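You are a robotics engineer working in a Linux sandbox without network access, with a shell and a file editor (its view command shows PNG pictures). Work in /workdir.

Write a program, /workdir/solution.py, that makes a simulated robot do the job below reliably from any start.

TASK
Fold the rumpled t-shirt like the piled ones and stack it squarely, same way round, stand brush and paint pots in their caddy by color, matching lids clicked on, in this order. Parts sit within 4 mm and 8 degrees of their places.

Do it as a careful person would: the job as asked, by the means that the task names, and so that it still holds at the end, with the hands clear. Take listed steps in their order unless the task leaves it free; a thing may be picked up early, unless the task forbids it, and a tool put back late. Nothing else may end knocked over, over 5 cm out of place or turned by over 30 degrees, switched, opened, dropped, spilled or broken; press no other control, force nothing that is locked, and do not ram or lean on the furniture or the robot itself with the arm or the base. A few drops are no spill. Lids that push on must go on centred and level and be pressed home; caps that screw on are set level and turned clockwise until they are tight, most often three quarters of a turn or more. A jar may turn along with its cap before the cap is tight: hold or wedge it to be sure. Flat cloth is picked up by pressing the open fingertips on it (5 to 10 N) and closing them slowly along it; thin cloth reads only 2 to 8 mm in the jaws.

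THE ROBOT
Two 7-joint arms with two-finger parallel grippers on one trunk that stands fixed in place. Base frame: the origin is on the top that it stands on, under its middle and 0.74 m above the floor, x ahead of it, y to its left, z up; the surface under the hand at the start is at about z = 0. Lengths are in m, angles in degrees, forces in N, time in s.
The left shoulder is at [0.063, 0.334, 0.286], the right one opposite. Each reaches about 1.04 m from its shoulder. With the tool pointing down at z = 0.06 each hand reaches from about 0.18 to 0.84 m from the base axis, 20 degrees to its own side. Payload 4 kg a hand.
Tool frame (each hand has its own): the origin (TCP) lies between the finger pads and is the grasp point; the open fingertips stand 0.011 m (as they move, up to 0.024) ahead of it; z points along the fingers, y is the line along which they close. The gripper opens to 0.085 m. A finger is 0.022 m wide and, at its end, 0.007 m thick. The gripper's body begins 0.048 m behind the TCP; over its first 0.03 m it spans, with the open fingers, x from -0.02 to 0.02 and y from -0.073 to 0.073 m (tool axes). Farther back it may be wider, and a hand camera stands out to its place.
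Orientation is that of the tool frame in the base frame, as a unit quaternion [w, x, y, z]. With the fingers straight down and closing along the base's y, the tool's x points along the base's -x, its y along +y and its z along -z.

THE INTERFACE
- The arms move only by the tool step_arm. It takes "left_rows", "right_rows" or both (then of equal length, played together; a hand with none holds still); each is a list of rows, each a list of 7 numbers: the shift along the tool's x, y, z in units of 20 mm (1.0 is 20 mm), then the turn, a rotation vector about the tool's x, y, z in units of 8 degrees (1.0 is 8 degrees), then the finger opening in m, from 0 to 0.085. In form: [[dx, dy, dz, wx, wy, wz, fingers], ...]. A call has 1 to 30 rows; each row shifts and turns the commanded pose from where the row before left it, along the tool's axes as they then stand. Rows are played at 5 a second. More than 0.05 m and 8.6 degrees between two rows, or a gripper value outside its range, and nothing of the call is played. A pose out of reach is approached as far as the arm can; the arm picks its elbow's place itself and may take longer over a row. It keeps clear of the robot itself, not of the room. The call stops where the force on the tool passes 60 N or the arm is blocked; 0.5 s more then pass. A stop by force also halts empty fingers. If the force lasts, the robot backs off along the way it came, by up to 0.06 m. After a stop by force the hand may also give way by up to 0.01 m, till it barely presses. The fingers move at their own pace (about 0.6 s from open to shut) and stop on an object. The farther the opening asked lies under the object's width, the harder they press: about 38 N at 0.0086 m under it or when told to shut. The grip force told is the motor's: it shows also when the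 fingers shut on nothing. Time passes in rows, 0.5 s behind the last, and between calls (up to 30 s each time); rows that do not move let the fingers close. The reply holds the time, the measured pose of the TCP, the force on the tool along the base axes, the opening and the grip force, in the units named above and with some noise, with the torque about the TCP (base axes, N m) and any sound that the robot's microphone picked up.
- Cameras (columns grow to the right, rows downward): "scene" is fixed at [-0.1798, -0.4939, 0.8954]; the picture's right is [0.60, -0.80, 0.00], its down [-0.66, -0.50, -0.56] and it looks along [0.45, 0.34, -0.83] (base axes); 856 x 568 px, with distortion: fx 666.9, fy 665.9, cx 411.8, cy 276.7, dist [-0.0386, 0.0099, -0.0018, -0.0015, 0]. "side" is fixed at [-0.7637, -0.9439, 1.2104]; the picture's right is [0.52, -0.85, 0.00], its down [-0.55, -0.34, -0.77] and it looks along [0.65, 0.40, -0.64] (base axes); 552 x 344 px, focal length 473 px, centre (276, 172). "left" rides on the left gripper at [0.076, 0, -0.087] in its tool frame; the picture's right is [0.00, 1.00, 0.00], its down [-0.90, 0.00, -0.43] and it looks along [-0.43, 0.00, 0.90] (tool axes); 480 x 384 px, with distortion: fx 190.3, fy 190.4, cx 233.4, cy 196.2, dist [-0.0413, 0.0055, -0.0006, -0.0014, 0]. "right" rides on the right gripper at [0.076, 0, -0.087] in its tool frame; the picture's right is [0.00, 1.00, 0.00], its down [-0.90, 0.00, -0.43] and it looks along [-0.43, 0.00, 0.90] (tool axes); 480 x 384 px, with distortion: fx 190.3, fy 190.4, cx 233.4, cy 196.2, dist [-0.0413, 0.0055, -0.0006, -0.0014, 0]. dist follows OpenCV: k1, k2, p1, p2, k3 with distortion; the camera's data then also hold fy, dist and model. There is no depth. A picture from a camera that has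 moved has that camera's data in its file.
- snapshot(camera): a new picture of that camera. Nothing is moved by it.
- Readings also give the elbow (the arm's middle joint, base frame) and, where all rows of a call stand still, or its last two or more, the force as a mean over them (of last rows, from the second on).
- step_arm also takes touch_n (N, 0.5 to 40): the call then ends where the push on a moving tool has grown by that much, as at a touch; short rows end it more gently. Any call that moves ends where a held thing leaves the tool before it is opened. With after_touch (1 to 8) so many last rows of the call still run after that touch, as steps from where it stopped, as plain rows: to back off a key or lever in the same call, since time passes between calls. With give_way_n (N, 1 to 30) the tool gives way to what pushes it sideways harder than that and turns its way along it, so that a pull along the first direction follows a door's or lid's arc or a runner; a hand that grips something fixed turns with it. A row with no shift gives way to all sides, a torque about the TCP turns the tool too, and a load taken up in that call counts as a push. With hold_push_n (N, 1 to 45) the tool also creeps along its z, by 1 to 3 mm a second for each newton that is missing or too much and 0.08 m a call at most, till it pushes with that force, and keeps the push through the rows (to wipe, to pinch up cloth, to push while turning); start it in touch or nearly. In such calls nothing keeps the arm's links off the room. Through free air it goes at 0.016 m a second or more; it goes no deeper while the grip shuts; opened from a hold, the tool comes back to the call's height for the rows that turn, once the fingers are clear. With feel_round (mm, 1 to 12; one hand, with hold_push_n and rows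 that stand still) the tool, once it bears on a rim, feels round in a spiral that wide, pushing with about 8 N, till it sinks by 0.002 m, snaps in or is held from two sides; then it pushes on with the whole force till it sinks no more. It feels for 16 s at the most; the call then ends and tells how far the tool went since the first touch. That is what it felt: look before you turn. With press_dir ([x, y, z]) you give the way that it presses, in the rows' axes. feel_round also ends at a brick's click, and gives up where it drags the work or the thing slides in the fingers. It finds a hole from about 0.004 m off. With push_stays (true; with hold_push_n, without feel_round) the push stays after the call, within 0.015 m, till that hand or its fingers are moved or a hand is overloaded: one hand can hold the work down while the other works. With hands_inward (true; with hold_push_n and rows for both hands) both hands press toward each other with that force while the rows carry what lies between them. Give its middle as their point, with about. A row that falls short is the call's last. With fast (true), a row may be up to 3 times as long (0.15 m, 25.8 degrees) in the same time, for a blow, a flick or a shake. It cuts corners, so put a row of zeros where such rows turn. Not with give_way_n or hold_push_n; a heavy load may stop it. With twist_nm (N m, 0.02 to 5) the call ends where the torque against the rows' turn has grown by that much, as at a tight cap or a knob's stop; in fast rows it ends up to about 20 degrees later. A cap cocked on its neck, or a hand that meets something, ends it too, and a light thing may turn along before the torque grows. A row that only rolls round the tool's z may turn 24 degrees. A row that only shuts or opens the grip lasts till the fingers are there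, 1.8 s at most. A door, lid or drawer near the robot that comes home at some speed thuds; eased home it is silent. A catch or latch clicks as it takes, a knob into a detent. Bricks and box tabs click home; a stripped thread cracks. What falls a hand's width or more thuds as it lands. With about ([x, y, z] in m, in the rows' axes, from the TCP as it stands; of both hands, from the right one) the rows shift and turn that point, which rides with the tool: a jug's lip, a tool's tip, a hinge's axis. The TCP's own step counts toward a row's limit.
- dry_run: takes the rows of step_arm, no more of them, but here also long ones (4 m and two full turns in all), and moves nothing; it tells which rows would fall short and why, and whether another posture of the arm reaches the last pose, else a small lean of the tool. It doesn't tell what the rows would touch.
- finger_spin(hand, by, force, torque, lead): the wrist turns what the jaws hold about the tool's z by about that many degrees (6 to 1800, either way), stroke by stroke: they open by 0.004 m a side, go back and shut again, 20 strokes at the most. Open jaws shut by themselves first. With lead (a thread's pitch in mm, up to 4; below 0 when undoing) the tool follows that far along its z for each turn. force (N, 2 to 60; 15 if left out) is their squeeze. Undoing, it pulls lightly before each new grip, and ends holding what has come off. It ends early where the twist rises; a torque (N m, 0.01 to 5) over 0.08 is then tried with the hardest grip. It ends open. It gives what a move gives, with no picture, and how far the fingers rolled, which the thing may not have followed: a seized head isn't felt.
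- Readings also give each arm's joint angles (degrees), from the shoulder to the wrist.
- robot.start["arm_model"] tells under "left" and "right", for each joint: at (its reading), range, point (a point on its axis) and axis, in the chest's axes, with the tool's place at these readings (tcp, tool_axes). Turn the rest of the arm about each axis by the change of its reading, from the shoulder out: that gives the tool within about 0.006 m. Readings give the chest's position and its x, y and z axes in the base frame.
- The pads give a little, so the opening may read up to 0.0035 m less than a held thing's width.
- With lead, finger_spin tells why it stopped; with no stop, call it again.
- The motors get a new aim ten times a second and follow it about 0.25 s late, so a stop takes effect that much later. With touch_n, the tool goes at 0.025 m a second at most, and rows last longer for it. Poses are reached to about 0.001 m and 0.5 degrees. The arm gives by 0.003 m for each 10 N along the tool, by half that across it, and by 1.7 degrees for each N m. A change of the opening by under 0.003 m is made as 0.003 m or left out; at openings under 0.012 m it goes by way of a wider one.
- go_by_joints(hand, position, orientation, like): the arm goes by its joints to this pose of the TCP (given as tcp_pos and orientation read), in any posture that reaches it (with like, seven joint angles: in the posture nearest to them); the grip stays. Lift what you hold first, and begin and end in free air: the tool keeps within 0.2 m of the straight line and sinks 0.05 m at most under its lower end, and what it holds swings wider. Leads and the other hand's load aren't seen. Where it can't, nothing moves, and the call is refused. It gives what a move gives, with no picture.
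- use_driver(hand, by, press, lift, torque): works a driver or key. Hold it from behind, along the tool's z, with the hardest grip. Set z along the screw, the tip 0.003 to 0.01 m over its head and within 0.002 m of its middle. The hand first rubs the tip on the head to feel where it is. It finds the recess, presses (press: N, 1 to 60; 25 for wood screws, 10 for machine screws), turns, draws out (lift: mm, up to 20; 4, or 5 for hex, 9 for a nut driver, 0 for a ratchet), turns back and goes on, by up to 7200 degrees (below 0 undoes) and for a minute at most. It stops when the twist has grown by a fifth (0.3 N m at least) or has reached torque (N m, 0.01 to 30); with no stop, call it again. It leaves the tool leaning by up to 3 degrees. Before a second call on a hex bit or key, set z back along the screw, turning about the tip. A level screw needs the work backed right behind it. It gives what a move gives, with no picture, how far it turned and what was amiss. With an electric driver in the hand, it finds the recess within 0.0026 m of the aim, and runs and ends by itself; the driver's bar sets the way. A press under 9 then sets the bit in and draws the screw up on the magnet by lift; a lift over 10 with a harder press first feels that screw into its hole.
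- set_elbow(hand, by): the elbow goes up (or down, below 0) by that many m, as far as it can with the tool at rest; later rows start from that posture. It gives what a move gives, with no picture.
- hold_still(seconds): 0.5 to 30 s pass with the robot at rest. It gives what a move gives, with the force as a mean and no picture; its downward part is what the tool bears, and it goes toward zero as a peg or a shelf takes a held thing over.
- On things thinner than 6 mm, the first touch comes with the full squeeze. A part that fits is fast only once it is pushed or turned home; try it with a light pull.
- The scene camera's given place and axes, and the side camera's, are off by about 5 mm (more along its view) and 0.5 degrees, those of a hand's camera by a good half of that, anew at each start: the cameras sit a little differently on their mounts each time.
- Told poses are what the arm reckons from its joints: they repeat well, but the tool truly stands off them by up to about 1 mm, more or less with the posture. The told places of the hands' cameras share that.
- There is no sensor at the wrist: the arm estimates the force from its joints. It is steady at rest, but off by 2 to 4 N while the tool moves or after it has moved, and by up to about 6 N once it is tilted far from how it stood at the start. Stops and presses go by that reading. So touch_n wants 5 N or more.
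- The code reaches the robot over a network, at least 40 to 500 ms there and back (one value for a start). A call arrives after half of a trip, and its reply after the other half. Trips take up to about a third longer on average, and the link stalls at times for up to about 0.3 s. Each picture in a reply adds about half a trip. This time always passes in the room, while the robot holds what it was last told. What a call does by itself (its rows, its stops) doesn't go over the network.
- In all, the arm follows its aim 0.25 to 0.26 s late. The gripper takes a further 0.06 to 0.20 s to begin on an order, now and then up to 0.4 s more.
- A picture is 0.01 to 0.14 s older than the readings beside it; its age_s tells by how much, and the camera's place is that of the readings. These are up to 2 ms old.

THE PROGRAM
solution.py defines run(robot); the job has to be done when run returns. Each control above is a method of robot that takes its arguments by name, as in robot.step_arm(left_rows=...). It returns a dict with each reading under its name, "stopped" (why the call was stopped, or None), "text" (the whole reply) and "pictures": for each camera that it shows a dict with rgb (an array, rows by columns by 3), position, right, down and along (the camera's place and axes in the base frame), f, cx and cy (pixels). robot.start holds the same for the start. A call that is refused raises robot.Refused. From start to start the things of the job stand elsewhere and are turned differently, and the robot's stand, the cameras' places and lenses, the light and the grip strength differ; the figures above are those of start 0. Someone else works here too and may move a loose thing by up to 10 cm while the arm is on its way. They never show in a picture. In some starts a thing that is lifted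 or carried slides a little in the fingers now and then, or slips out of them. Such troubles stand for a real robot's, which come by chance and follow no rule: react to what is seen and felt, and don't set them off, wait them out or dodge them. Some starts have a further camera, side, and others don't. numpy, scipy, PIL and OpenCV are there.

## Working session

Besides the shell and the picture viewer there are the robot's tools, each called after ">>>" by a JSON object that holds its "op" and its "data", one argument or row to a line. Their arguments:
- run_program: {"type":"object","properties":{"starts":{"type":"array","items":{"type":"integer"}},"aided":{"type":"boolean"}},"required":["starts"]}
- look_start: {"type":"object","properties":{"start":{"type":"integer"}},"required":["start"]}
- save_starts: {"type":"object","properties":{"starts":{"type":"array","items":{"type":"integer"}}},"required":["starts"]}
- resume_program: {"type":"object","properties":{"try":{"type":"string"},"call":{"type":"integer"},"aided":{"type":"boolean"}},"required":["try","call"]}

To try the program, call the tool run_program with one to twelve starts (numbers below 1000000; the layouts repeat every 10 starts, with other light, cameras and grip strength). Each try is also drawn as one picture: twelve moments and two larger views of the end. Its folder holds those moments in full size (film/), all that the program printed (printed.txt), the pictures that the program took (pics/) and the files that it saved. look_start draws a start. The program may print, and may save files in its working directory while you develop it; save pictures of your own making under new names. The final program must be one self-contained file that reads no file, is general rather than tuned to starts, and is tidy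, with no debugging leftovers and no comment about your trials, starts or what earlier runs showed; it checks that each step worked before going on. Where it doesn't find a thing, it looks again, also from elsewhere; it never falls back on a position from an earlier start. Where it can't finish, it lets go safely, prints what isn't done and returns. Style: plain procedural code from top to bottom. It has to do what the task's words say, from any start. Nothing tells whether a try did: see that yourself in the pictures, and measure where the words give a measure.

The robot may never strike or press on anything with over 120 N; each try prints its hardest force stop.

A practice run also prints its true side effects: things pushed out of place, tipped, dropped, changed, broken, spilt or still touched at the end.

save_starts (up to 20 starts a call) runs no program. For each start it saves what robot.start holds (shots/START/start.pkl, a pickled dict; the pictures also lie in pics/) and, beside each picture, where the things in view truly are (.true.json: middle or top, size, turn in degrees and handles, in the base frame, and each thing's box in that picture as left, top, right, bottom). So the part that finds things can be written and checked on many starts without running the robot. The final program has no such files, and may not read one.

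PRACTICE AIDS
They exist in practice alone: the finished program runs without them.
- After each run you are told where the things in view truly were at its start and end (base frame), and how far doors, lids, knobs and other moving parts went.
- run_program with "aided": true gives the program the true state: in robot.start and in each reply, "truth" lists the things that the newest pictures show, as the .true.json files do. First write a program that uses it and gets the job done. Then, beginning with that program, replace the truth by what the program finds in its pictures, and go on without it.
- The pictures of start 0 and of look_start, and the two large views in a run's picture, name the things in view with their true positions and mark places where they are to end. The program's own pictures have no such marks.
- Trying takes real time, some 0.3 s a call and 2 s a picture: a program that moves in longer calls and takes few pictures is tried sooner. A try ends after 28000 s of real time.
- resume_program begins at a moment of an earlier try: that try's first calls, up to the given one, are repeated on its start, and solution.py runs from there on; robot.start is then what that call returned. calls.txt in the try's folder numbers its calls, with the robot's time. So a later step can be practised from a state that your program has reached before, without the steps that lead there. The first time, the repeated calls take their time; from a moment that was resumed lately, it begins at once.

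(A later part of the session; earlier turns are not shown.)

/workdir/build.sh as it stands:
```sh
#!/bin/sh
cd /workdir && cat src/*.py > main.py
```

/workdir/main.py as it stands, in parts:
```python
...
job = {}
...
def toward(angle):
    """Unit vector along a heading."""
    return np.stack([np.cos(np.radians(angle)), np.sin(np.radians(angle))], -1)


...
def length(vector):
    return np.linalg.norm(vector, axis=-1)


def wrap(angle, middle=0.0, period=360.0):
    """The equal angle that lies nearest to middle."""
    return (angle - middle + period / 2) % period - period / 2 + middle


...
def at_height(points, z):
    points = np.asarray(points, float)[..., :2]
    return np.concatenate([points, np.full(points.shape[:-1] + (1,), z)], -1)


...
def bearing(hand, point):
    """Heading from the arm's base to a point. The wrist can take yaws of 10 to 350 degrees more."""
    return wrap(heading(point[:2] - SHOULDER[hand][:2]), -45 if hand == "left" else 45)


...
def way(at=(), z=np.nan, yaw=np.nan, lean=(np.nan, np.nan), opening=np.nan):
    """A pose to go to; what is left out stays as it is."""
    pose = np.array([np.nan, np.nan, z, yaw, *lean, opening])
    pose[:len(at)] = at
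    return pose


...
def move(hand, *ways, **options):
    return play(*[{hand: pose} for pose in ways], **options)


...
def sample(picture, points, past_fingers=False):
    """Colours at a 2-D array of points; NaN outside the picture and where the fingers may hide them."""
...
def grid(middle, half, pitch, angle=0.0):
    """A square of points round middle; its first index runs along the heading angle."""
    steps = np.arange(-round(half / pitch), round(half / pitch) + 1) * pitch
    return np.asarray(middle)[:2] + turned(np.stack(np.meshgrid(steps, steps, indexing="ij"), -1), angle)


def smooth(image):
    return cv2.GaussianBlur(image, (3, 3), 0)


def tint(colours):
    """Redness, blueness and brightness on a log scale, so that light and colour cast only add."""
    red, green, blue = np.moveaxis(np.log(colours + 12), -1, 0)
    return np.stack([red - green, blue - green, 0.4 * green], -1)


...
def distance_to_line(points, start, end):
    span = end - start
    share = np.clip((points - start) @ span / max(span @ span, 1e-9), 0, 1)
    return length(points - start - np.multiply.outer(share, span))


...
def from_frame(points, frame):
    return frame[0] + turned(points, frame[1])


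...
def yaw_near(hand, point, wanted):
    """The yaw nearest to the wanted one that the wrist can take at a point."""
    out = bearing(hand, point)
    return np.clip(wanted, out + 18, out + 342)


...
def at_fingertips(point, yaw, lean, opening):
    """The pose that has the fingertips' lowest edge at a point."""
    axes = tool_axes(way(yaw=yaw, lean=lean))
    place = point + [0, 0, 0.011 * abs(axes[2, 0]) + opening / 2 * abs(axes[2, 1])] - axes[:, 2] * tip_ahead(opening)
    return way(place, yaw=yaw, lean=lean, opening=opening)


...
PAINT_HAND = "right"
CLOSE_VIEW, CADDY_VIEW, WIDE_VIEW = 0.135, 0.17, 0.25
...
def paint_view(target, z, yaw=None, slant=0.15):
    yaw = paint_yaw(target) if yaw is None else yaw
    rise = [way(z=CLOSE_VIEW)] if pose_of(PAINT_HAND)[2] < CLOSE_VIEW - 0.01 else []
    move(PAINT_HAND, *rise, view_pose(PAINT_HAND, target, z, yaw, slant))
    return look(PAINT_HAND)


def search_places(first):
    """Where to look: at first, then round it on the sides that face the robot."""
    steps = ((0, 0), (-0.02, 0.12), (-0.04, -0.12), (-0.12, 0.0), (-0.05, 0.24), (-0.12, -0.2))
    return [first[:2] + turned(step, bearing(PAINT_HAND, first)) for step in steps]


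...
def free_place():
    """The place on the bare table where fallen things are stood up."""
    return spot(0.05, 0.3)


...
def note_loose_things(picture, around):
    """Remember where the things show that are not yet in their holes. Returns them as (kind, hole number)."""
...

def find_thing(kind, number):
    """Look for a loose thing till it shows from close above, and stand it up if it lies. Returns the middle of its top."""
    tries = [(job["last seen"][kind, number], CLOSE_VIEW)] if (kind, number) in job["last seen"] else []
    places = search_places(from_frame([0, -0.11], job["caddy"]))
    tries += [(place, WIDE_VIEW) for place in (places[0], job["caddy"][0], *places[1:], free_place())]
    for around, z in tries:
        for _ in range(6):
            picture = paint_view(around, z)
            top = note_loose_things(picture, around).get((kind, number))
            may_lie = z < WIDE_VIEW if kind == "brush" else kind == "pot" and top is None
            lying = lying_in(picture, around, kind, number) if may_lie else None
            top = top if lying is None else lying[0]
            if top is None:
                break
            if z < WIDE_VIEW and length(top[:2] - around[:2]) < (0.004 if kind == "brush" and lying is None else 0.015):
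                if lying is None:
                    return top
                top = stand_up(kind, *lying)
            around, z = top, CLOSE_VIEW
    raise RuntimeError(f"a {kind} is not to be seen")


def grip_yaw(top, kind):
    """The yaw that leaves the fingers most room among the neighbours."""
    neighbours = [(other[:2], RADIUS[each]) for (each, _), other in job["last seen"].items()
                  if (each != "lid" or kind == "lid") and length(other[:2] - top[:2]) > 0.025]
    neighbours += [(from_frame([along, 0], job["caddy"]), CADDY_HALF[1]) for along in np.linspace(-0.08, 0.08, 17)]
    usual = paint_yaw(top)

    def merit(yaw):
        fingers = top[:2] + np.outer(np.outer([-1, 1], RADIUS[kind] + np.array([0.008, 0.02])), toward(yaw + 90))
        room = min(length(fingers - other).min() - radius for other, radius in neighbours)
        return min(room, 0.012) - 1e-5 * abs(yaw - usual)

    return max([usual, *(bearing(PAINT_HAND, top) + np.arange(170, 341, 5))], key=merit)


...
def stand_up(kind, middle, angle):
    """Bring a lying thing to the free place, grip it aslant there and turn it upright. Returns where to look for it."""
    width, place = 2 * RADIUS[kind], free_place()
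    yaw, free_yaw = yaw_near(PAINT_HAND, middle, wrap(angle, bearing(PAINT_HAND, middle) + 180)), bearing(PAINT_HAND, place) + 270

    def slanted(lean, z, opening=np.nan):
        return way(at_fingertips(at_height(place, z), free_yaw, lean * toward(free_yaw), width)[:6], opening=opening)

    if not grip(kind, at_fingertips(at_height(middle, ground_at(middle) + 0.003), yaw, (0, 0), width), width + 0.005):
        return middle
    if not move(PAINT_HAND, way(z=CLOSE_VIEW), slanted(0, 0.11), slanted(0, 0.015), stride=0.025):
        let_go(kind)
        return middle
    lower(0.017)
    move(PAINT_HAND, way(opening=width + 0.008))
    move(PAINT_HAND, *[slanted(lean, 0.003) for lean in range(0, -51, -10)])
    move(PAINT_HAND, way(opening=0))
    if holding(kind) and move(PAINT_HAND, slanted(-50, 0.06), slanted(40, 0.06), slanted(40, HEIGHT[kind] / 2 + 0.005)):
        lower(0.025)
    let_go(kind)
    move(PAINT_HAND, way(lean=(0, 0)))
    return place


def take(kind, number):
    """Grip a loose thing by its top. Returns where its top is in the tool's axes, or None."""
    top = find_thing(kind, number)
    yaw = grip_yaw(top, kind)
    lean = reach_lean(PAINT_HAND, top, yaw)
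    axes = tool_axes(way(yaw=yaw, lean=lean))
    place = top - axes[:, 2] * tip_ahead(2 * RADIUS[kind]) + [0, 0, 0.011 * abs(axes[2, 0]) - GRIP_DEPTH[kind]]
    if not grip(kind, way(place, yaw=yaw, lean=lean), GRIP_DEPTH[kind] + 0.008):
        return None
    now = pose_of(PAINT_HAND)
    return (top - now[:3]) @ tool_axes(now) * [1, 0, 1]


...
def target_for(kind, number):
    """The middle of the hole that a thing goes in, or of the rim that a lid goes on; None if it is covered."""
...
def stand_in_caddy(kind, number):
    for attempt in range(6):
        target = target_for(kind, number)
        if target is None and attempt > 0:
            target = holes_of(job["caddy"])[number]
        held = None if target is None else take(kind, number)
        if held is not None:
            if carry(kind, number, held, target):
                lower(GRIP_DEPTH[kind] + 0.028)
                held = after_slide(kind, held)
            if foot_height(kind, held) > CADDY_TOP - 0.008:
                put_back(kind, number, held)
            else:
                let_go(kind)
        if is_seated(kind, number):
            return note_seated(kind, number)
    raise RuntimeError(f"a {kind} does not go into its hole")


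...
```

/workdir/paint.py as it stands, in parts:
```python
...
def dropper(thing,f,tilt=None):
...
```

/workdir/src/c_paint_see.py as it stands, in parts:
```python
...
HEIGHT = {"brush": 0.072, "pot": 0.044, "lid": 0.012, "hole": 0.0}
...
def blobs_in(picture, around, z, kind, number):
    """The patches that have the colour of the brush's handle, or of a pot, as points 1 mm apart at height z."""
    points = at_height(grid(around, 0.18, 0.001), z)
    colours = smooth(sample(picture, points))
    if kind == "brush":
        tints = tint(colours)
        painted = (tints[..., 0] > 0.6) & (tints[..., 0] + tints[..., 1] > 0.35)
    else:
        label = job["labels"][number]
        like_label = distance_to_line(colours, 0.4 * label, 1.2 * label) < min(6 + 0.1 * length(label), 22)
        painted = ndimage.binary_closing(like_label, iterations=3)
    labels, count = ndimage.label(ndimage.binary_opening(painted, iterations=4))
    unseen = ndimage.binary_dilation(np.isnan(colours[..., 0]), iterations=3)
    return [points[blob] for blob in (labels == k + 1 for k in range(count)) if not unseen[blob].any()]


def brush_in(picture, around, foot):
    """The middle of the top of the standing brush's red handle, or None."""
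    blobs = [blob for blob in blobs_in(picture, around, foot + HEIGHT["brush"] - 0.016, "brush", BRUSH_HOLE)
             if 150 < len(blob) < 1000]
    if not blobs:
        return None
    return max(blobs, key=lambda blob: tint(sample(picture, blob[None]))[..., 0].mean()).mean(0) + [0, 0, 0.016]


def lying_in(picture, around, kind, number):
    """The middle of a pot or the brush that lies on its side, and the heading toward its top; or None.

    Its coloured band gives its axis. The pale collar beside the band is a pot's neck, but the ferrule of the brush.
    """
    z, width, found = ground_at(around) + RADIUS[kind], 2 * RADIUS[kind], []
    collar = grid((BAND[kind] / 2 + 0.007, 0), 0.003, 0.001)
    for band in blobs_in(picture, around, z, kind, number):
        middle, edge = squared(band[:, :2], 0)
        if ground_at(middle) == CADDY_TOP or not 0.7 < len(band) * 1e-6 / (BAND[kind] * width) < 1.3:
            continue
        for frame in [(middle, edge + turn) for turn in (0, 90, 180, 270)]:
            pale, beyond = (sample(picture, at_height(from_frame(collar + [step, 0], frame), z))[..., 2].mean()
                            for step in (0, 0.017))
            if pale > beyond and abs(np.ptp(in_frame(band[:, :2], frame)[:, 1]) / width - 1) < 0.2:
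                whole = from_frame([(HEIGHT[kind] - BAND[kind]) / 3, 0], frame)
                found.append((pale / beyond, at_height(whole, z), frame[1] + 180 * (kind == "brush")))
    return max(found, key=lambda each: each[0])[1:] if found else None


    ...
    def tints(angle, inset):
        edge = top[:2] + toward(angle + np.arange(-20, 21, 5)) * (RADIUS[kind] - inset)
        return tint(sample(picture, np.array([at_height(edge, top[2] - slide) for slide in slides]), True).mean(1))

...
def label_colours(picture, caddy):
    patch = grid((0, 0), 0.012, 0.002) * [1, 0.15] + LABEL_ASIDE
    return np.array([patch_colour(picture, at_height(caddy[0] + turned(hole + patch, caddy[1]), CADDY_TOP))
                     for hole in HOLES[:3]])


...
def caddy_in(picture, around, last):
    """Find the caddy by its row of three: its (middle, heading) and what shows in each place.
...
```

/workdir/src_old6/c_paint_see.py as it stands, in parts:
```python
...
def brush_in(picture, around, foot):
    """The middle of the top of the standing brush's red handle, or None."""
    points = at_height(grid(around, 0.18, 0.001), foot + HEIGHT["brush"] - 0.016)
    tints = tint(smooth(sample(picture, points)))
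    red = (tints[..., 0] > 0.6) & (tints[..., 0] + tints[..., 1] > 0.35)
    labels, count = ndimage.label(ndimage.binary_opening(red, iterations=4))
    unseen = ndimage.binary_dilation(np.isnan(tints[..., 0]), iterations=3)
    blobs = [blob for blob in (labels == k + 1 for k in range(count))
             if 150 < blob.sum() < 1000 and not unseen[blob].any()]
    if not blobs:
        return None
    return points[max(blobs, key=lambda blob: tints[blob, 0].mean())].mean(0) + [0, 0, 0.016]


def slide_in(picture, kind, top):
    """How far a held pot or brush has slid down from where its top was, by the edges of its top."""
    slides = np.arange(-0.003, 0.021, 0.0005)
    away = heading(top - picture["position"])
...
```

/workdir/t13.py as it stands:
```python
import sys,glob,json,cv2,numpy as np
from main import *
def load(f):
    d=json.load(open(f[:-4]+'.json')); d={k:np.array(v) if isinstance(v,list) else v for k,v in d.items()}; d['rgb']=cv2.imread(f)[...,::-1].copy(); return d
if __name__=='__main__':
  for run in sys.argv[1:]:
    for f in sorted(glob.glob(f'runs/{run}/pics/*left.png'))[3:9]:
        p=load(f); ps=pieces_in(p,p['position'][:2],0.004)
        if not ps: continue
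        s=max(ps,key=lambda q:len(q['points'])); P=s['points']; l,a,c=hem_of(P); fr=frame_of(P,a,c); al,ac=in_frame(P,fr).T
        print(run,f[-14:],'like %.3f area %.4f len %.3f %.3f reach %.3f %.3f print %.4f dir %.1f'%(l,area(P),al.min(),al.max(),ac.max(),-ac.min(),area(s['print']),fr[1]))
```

View /workdir/v/a.png

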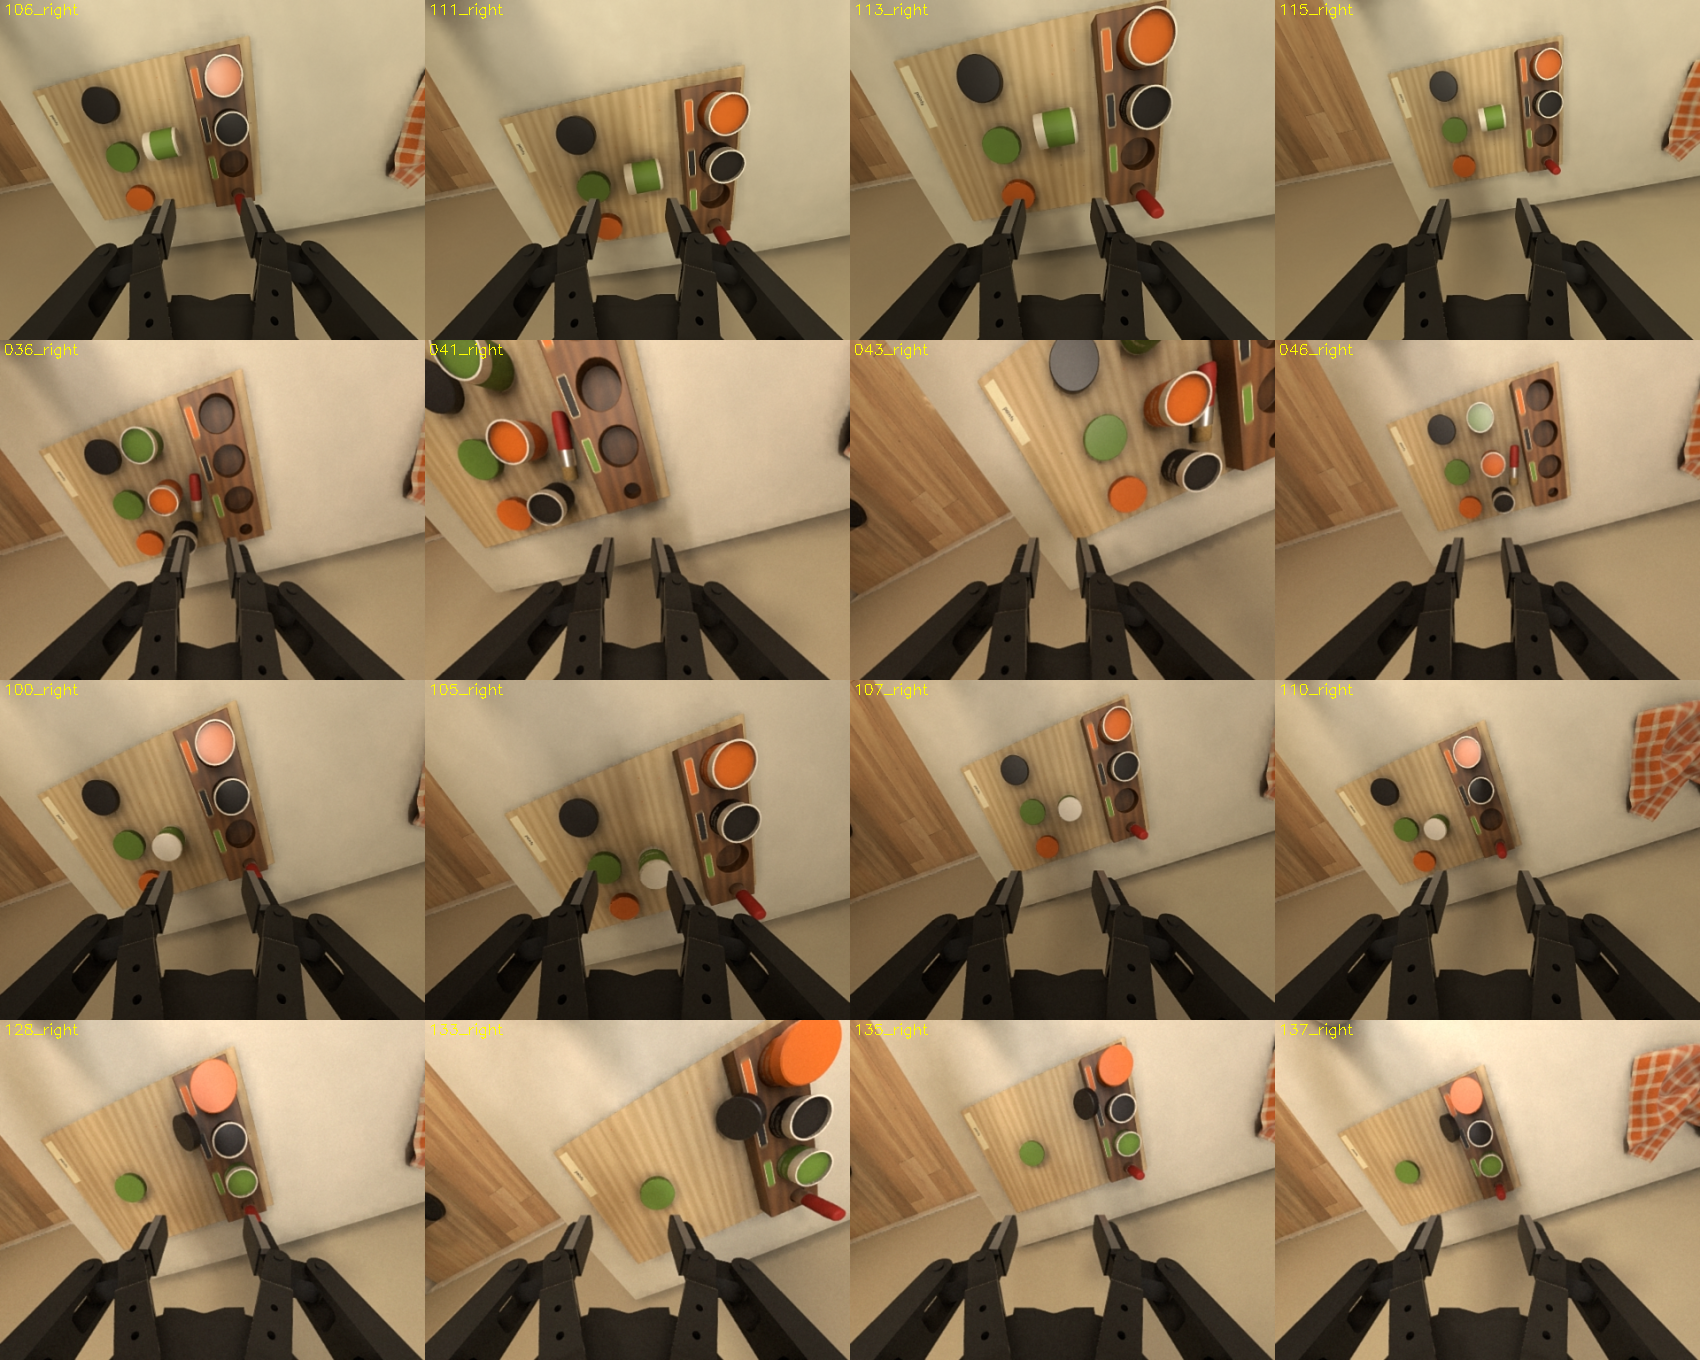

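```bash
cd /workdir; cat > t22.py <<'E'
import sys,glob,re
from t13 import *
def labels_of(run):
    fs=sorted(glob.glob(f'runs/{run}/pics/*right.png'))[1:8]
    job.update(labels=None,caddy=None)
    for f in fs:
        p=load(f); c,_=caddy_in(p,p['position'][:2],None)
        if c is not None and p['position'][2]<0.27: return c,label_colours(p,c)
cases=[('051_start141','082',1,(0.3516,-0.47)),('052_start155','113',2,(0.36,-0.425)),('052_start155','115',2,(0.36,-0.425))]
for lg in sorted(glob.glob('runs/05[123]_*/log.txt')):
    t=open(lg).read(); m=re.search(r'LYING_IN <pic> \[([^\]]*)\] pot (\d) -> \(\[([^\]]*)\][^\n]*\n#\d+ t[^\n]*\n#\d+ t',t)
    if m:
        n=t[:m.start()].count('snap right'); run=lg.split('/')[1]; f=sorted(glob.glob(f'runs/{run}/pics/*right.png'))[n]
        cases.append((run,f.split('/')[-1][:3],int(m[2]),np.array(m[3].split(),float)[:2]))
ims=[]
for run,pic,num,at in cases:
    c,L=labels_of(run); job.update(labels=L,caddy=c,wall=(0.53,45))
    p=load(f'runs/{run}/pics/{pic}_right.png'); C=smooth(sample(p,at_height(grid(at,0.05,0.001),0.026))); lab=L[num]
    print(run,pic,lab.round(),C[50,50].round(),lying_in(p,np.array(at),'pot',num))
    tol=min(0.1*length(lab)+6,22)
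    d=distance_to_line(C,0.4*lab,1.2*lab)<tol
    grey=C.min(-1,keepdims=True); pure=lab-lab.min()
    d2=d|((distance_to_line(C-grey,0.5*pure,1.5*pure)<0.17*length(pure))&(length(pure)>40))
    ims.append(np.vstack([np.nan_to_num(C)[...,::-1],np.dstack([d*255.]*3),np.dstack([d2*255.]*3)]))
cv2.imwrite('v/a.png',cv2.resize(np.hstack(ims),None,fx=1.7,fy=1.7).clip(0,255).astype(np.uint8))
E
python t22.py
```

```text
051_start141 082 [50. 44. 37.] [39. 36. 33.] (array([ 0.35866413, -0.46093592,  0.026     ]), 45.0)
052_start155 113 [ 95. 114.  42.] [109. 130.  57.] (array([ 0.36193591, -0.42906419,  0.026     ]), 225.0)
052_start155 115 [ 95. 114.  42.] [130. 155.  70.] None
051_start140 088 [57. 46. 38.] [62. 52. 47.] (array([ 0.39178595, -0.44461418,  0.026     ]), 225.0)
051_start152 061 [183.  91.  46.] [147.  68.  27.] (array([ 0.29380375, -0.49719358,  0.026     ]), 301.60748291015625)
052_start156 063 [215. 110.  53.] [199.  94.  39.] (array([ 0.40471169, -0.44738248,  0.026     ]), 236.30979919433594)
052_start162 087 [43. 36. 28.] [44. 39. 32.] (array([ 0.31298587, -0.52341417,  0.026     ]), 225.0001220703125)
```

View /workdir/v/a.png

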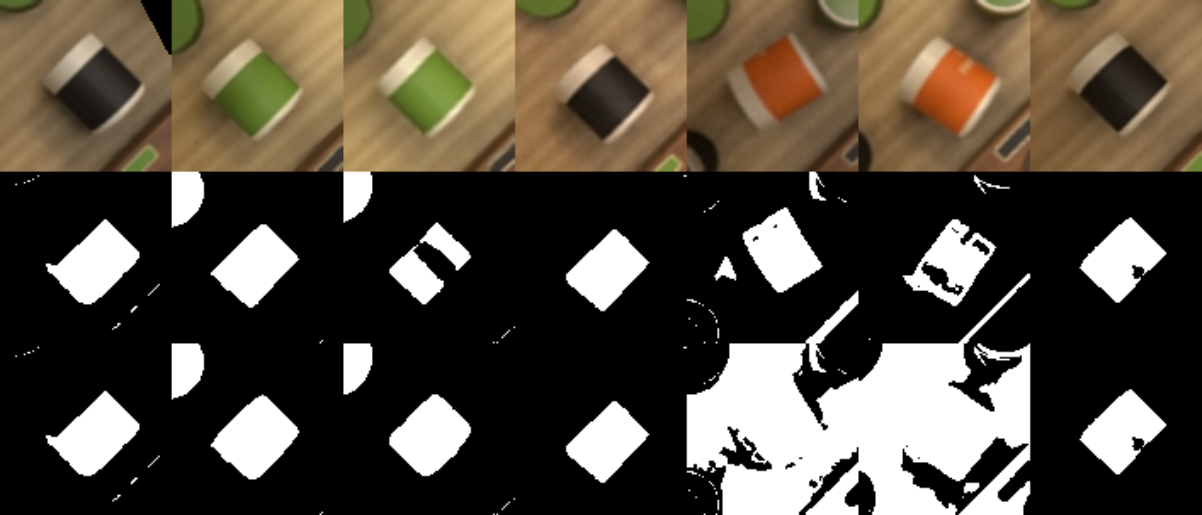

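```bash
cd /workdir; python - <<'E'
s=open('t22.py').read()
a=s.index("    grey=C.min"); b=s.index("    ims.append")
s=s[:a]+"    T=tint(lab); d=distance_to_line(tint(C),T,T*[1.6,1.6,0.9])<0.2; d2=distance_to_line(tint(C),T,T*[1.6,1.6,0.9])<0.25\n"+s[b:]
open('t22.py','w').write(s)
E
python t22.py > /dev/null
```

```text
(no output)
```

View /workdir/v/a.png

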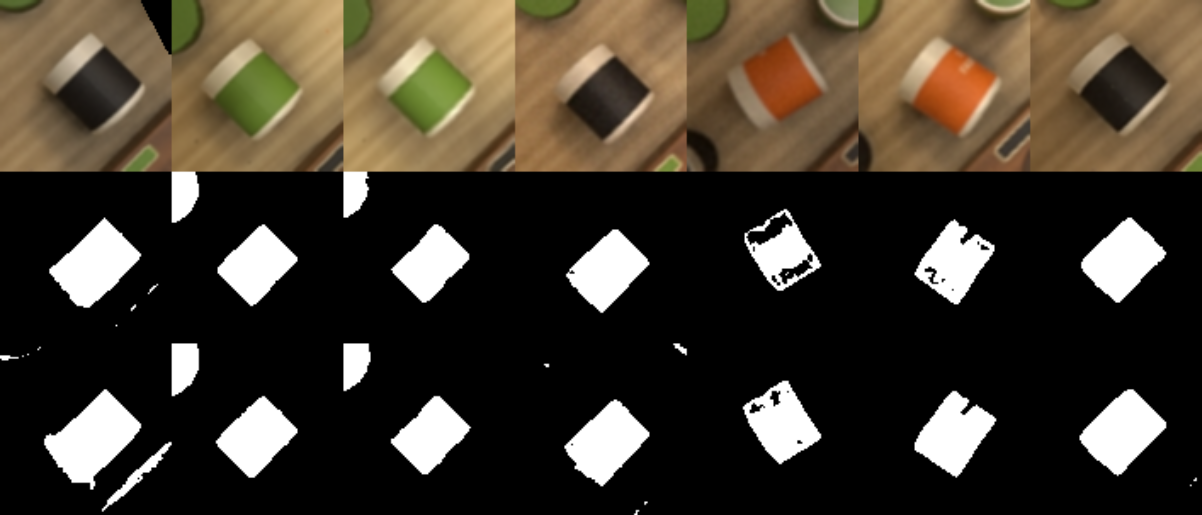

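```bash
cd /workdir; python - <<'E'
p='src/c_paint_see.py'; s=open(p).read()
old=s[s.index('    colours = smooth(sample(picture, points))\n    if kind == "brush":'):s.index('def brush_in(')]
new='''    tints = tint(smooth(sample(picture, points)))
    if kind == "brush":
        painted = (tints[..., 0] > 0.6) & (tints[..., 0] + tints[..., 1] > 0.35)
    else:
        # Toward the sides of a pot, its band is darker and richer than its label on the caddy.
        label = tint(job["labels"][number])
        painted = distance_to_line(tints, label, label * [1.6, 1.8, 0.9]) < 0.17 + 0.08 * length(label[:2])
        painted = ndimage.binary_closing(painted, iterations=3)
    labels, count = ndimage.label(ndimage.binary_opening(painted, iterations=4))
    unseen = ndimage.binary_dilation(np.isnan(tints[..., 0]), iterations=3)
    return [points[blob] for blob in (labels == k + 1 for k in range(count)) if not unseen[blob].any()]


'''
s=s.replace(old,new)
s=s.replace('''            if pale > beyond and abs(np.ptp''','''            if pale > 0.8 * beyond and abs(np.ptp''')
s=s.replace('found.append((pale / beyond, ','found.append((pale - beyond / 2, ')
open(p,'w').write(s)

p='src/d_paint_do.py'; s=open(p).read()
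old=s[s.index('def find_thing('):s.index('def grip_yaw(')]
new='''def find_thing(kind, number):
    """Look for a loose thing till it shows from close above.

    Returns the middle of its top and None or, if it lies on its side, its middle and the heading toward its top.
    """
    tries = [(job["last seen"][kind, number], CLOSE_VIEW)] if (kind, number) in job["last seen"] else []
    places = search_places(from_frame([0, -0.11], job["caddy"]))
    tries += [(place, WIDE_VIEW) for place in (places[0], job["caddy"][0], *places[1:], free_place())]
    for around, z in tries:
        for _ in range(4):
            picture = paint_view(around, z)
            place, angle = note_loose_things(picture, around).get((kind, number)), None
            if (kind == "brush" and z < WIDE_VIEW) or (kind == "pot" and place is None):
                place, angle = lying_in(picture, around, kind, number) or (place, None)
            if place is None:
                break
            if z < WIDE_VIEW and length(place[:2] - around[:2]) < (0.004 if kind == "brush" else 0.015):
                return place, angle
            around, z = place, CLOSE_VIEW
    raise RuntimeError(f"a {kind} is not to be seen")


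'''
s=s.replace(old,new)
s=s.replace('''    """Grip a loose thing by its top. Returns where its top is in the tool's axes, or None."""
    top = find_thing(kind, number)
''','''    """Grip a loose thing by its top. Returns where its top is in the tool's axes, or None if that takes another try."""
    top, angle = find_thing(kind, number)
    if angle is not None:
        job["last seen"][kind, number] = stand_up(kind, top, angle)
        return None
''')
s=s.replace('''    yaw, free_yaw = yaw_near(PAINT_HAND, middle, wrap(angle, bearing(PAINT_HAND, middle) + 180)), bearing(PAINT_HAND, place) + 270
''','''    yaw = yaw_near(PAINT_HAND, middle, wrap(angle, bearing(PAINT_HAND, middle) + 180))
    free_yaw = bearing(PAINT_HAND, place) + 270
''')
s=s.replace('''    def slanted(lean, z, opening=np.nan):
        return way(at_fingertips(at_height(place, z), free_yaw, lean * toward(free_yaw), width)[:6], opening=opening)
''','''    def slanted(lean, z):
        return way(at_fingertips(at_height(place, z), free_yaw, lean * toward(free_yaw), width)[:6])
''')
s=s.replace('''    move(PAINT_HAND, way(lean=(0, 0)))
    return place
''','''    move(PAINT_HAND, way(lean=(0, 0)))
    return at_height(place, HEIGHT[kind])
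''')
s=s.replace('''    for attempt in range(6):
        target = target_for(kind, number)''','''    for attempt in range(7):
        target = target_for(kind, number)''')
open(p,'w').write(s)
E
./build.sh; python t22.py; sed -n '/^def grip(/,/^def carry/p' main.py; cat > solution.py <<'E'
exec(open('/workdir/paint.py').read())
def VARY(n):
    d={155:(('pot',2),0.5),164:(('pot',2),0.45),165:(('pot',0),0.5),166:(('pot',1),0.55),167:(('brush',3),0.05),168:(('brush',3),0.25),169:(('lid',0),0.1),170:(('lid',2),0.2)}[n]
    if d[0][0]!='lid': M.close_pots=lambda: None
    dropper(*d)
E
```

```text
051_start141 082 [50. 44. 37.] [39. 36. 33.] (array([ 0.35253587, -0.4675642 ,  0.026     ]), 225.0)
052_start155 113 [ 95. 114.  42.] [109. 130.  57.] (array([ 0.36143592, -0.42856419,  0.026     ]), 225.0)
052_start155 115 [ 95. 114.  42.] [130. 155.  70.] (array([ 0.36043587, -0.4270641 ,  0.026     ]), 225.00007247924805)
051_start140 088 [57. 46. 38.] [62. 52. 47.] (array([ 0.39128592, -0.44461421,  0.026     ]), 225.0)
051_start152 061 [183.  91.  46.] [147.  68.  27.] (array([ 0.29383377, -0.49711404,  0.026     ]), 302.0053367614746)
052_start156 063 [215. 110.  53.] [199.  94.  39.] (array([ 0.40434802, -0.4470229 ,  0.026     ]), 235.71307373046875)
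052_start162 087 [43. 36. 28.] [44. 39. 32.] (array([ 0.31298589, -0.52341417,  0.026     ]), 225.0)
def grip(kind, pose, above):
    """Go down from so far above to a pose, and shut the fingers there. Tells whether they hold the thing."""
    move(PAINT_HAND, way(pose[:2], yaw=pose[3], lean=pose[4:6], opening=2 * RADIUS[kind] + 0.016), way(z=pose[2] + above))
    if not move(PAINT_HAND, way(pose[:3]), stride=0.005, touch_n=9):
        move(PAINT_HAND, way(z=CLOSE_VIEW))
        return False
    move(PAINT_HAND, way(pose[:3], opening=0))
    if holding(kind):
        return True
    let_go(kind)
    return False


def stand_up(kind, middle, angle):
    """Bring a lying thing to the free place, grip it aslant there and turn it upright. Returns where to look for it."""
    width, place = 2 * RADIUS[kind], free_place()
    yaw = yaw_near(PAINT_HAND, middle, wrap(angle, bearing(PAINT_HAND, middle) + 180))
    free_yaw = bearing(PAINT_HAND, place) + 270

    def slanted(lean, z):
        return way(at_fingertips(at_height(place, z), free_yaw, lean * toward(free_yaw), width)[:6])

    if not grip(kind, at_fingertips(at_height(middle, ground_at(middle) + 0.003), yaw, (0, 0), width), width + 0.005):
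        return middle
    if not move(PAINT_HAND, way(z=CLOSE_VIEW), slanted(0, 0.11), slanted(0, 0.015), stride=0.025):
        let_go(kind)
        return middle
    lower(0.017)
    move(PAINT_HAND, way(opening=width + 0.008))
    move(PAINT_HAND, *[slanted(lean, 0.003) for lean in range(0, -51, -10)])
    move(PAINT_HAND, way(opening=0))
    if holding(kind) and move(PAINT_HAND, slanted(-50, 0.06), slanted(40, 0.06), slanted(40, HEIGHT[kind] / 2 + 0.005)):
        lower(0.025)
    let_go(kind)
    move(PAINT_HAND, way(lean=(0, 0)))
    return at_height(place, HEIGHT[kind])


def take(kind, number):
    """Grip a loose thing by its top. Returns where its top is in the tool's axes, or None if that takes another try."""
    top, angle = find_thing(kind, number)
    if angle is not None:
        job["last seen"][kind, number] = stand_up(kind, top, angle)
        return None
    yaw = grip_yaw(top, kind)
    lean = reach_lean(PAINT_HAND, top, yaw)
    axes = tool_axes(way(yaw=yaw, lean=lean))
    place = top - axes[:, 2] * tip_ahead(2 * RADIUS[kind]) + [0, 0, 0.011 * abs(axes[2, 0]) - GRIP_DEPTH[kind]]
    if not grip(kind, way(place, yaw=yaw, lean=lean), GRIP_DEPTH[kind] + 0.008):
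        return None
    now = pose_of(PAINT_HAND)
    return (top - now[:3]) @ tool_axes(now) * [1, 0, 1]


def carry(kind, number, held, target):
```

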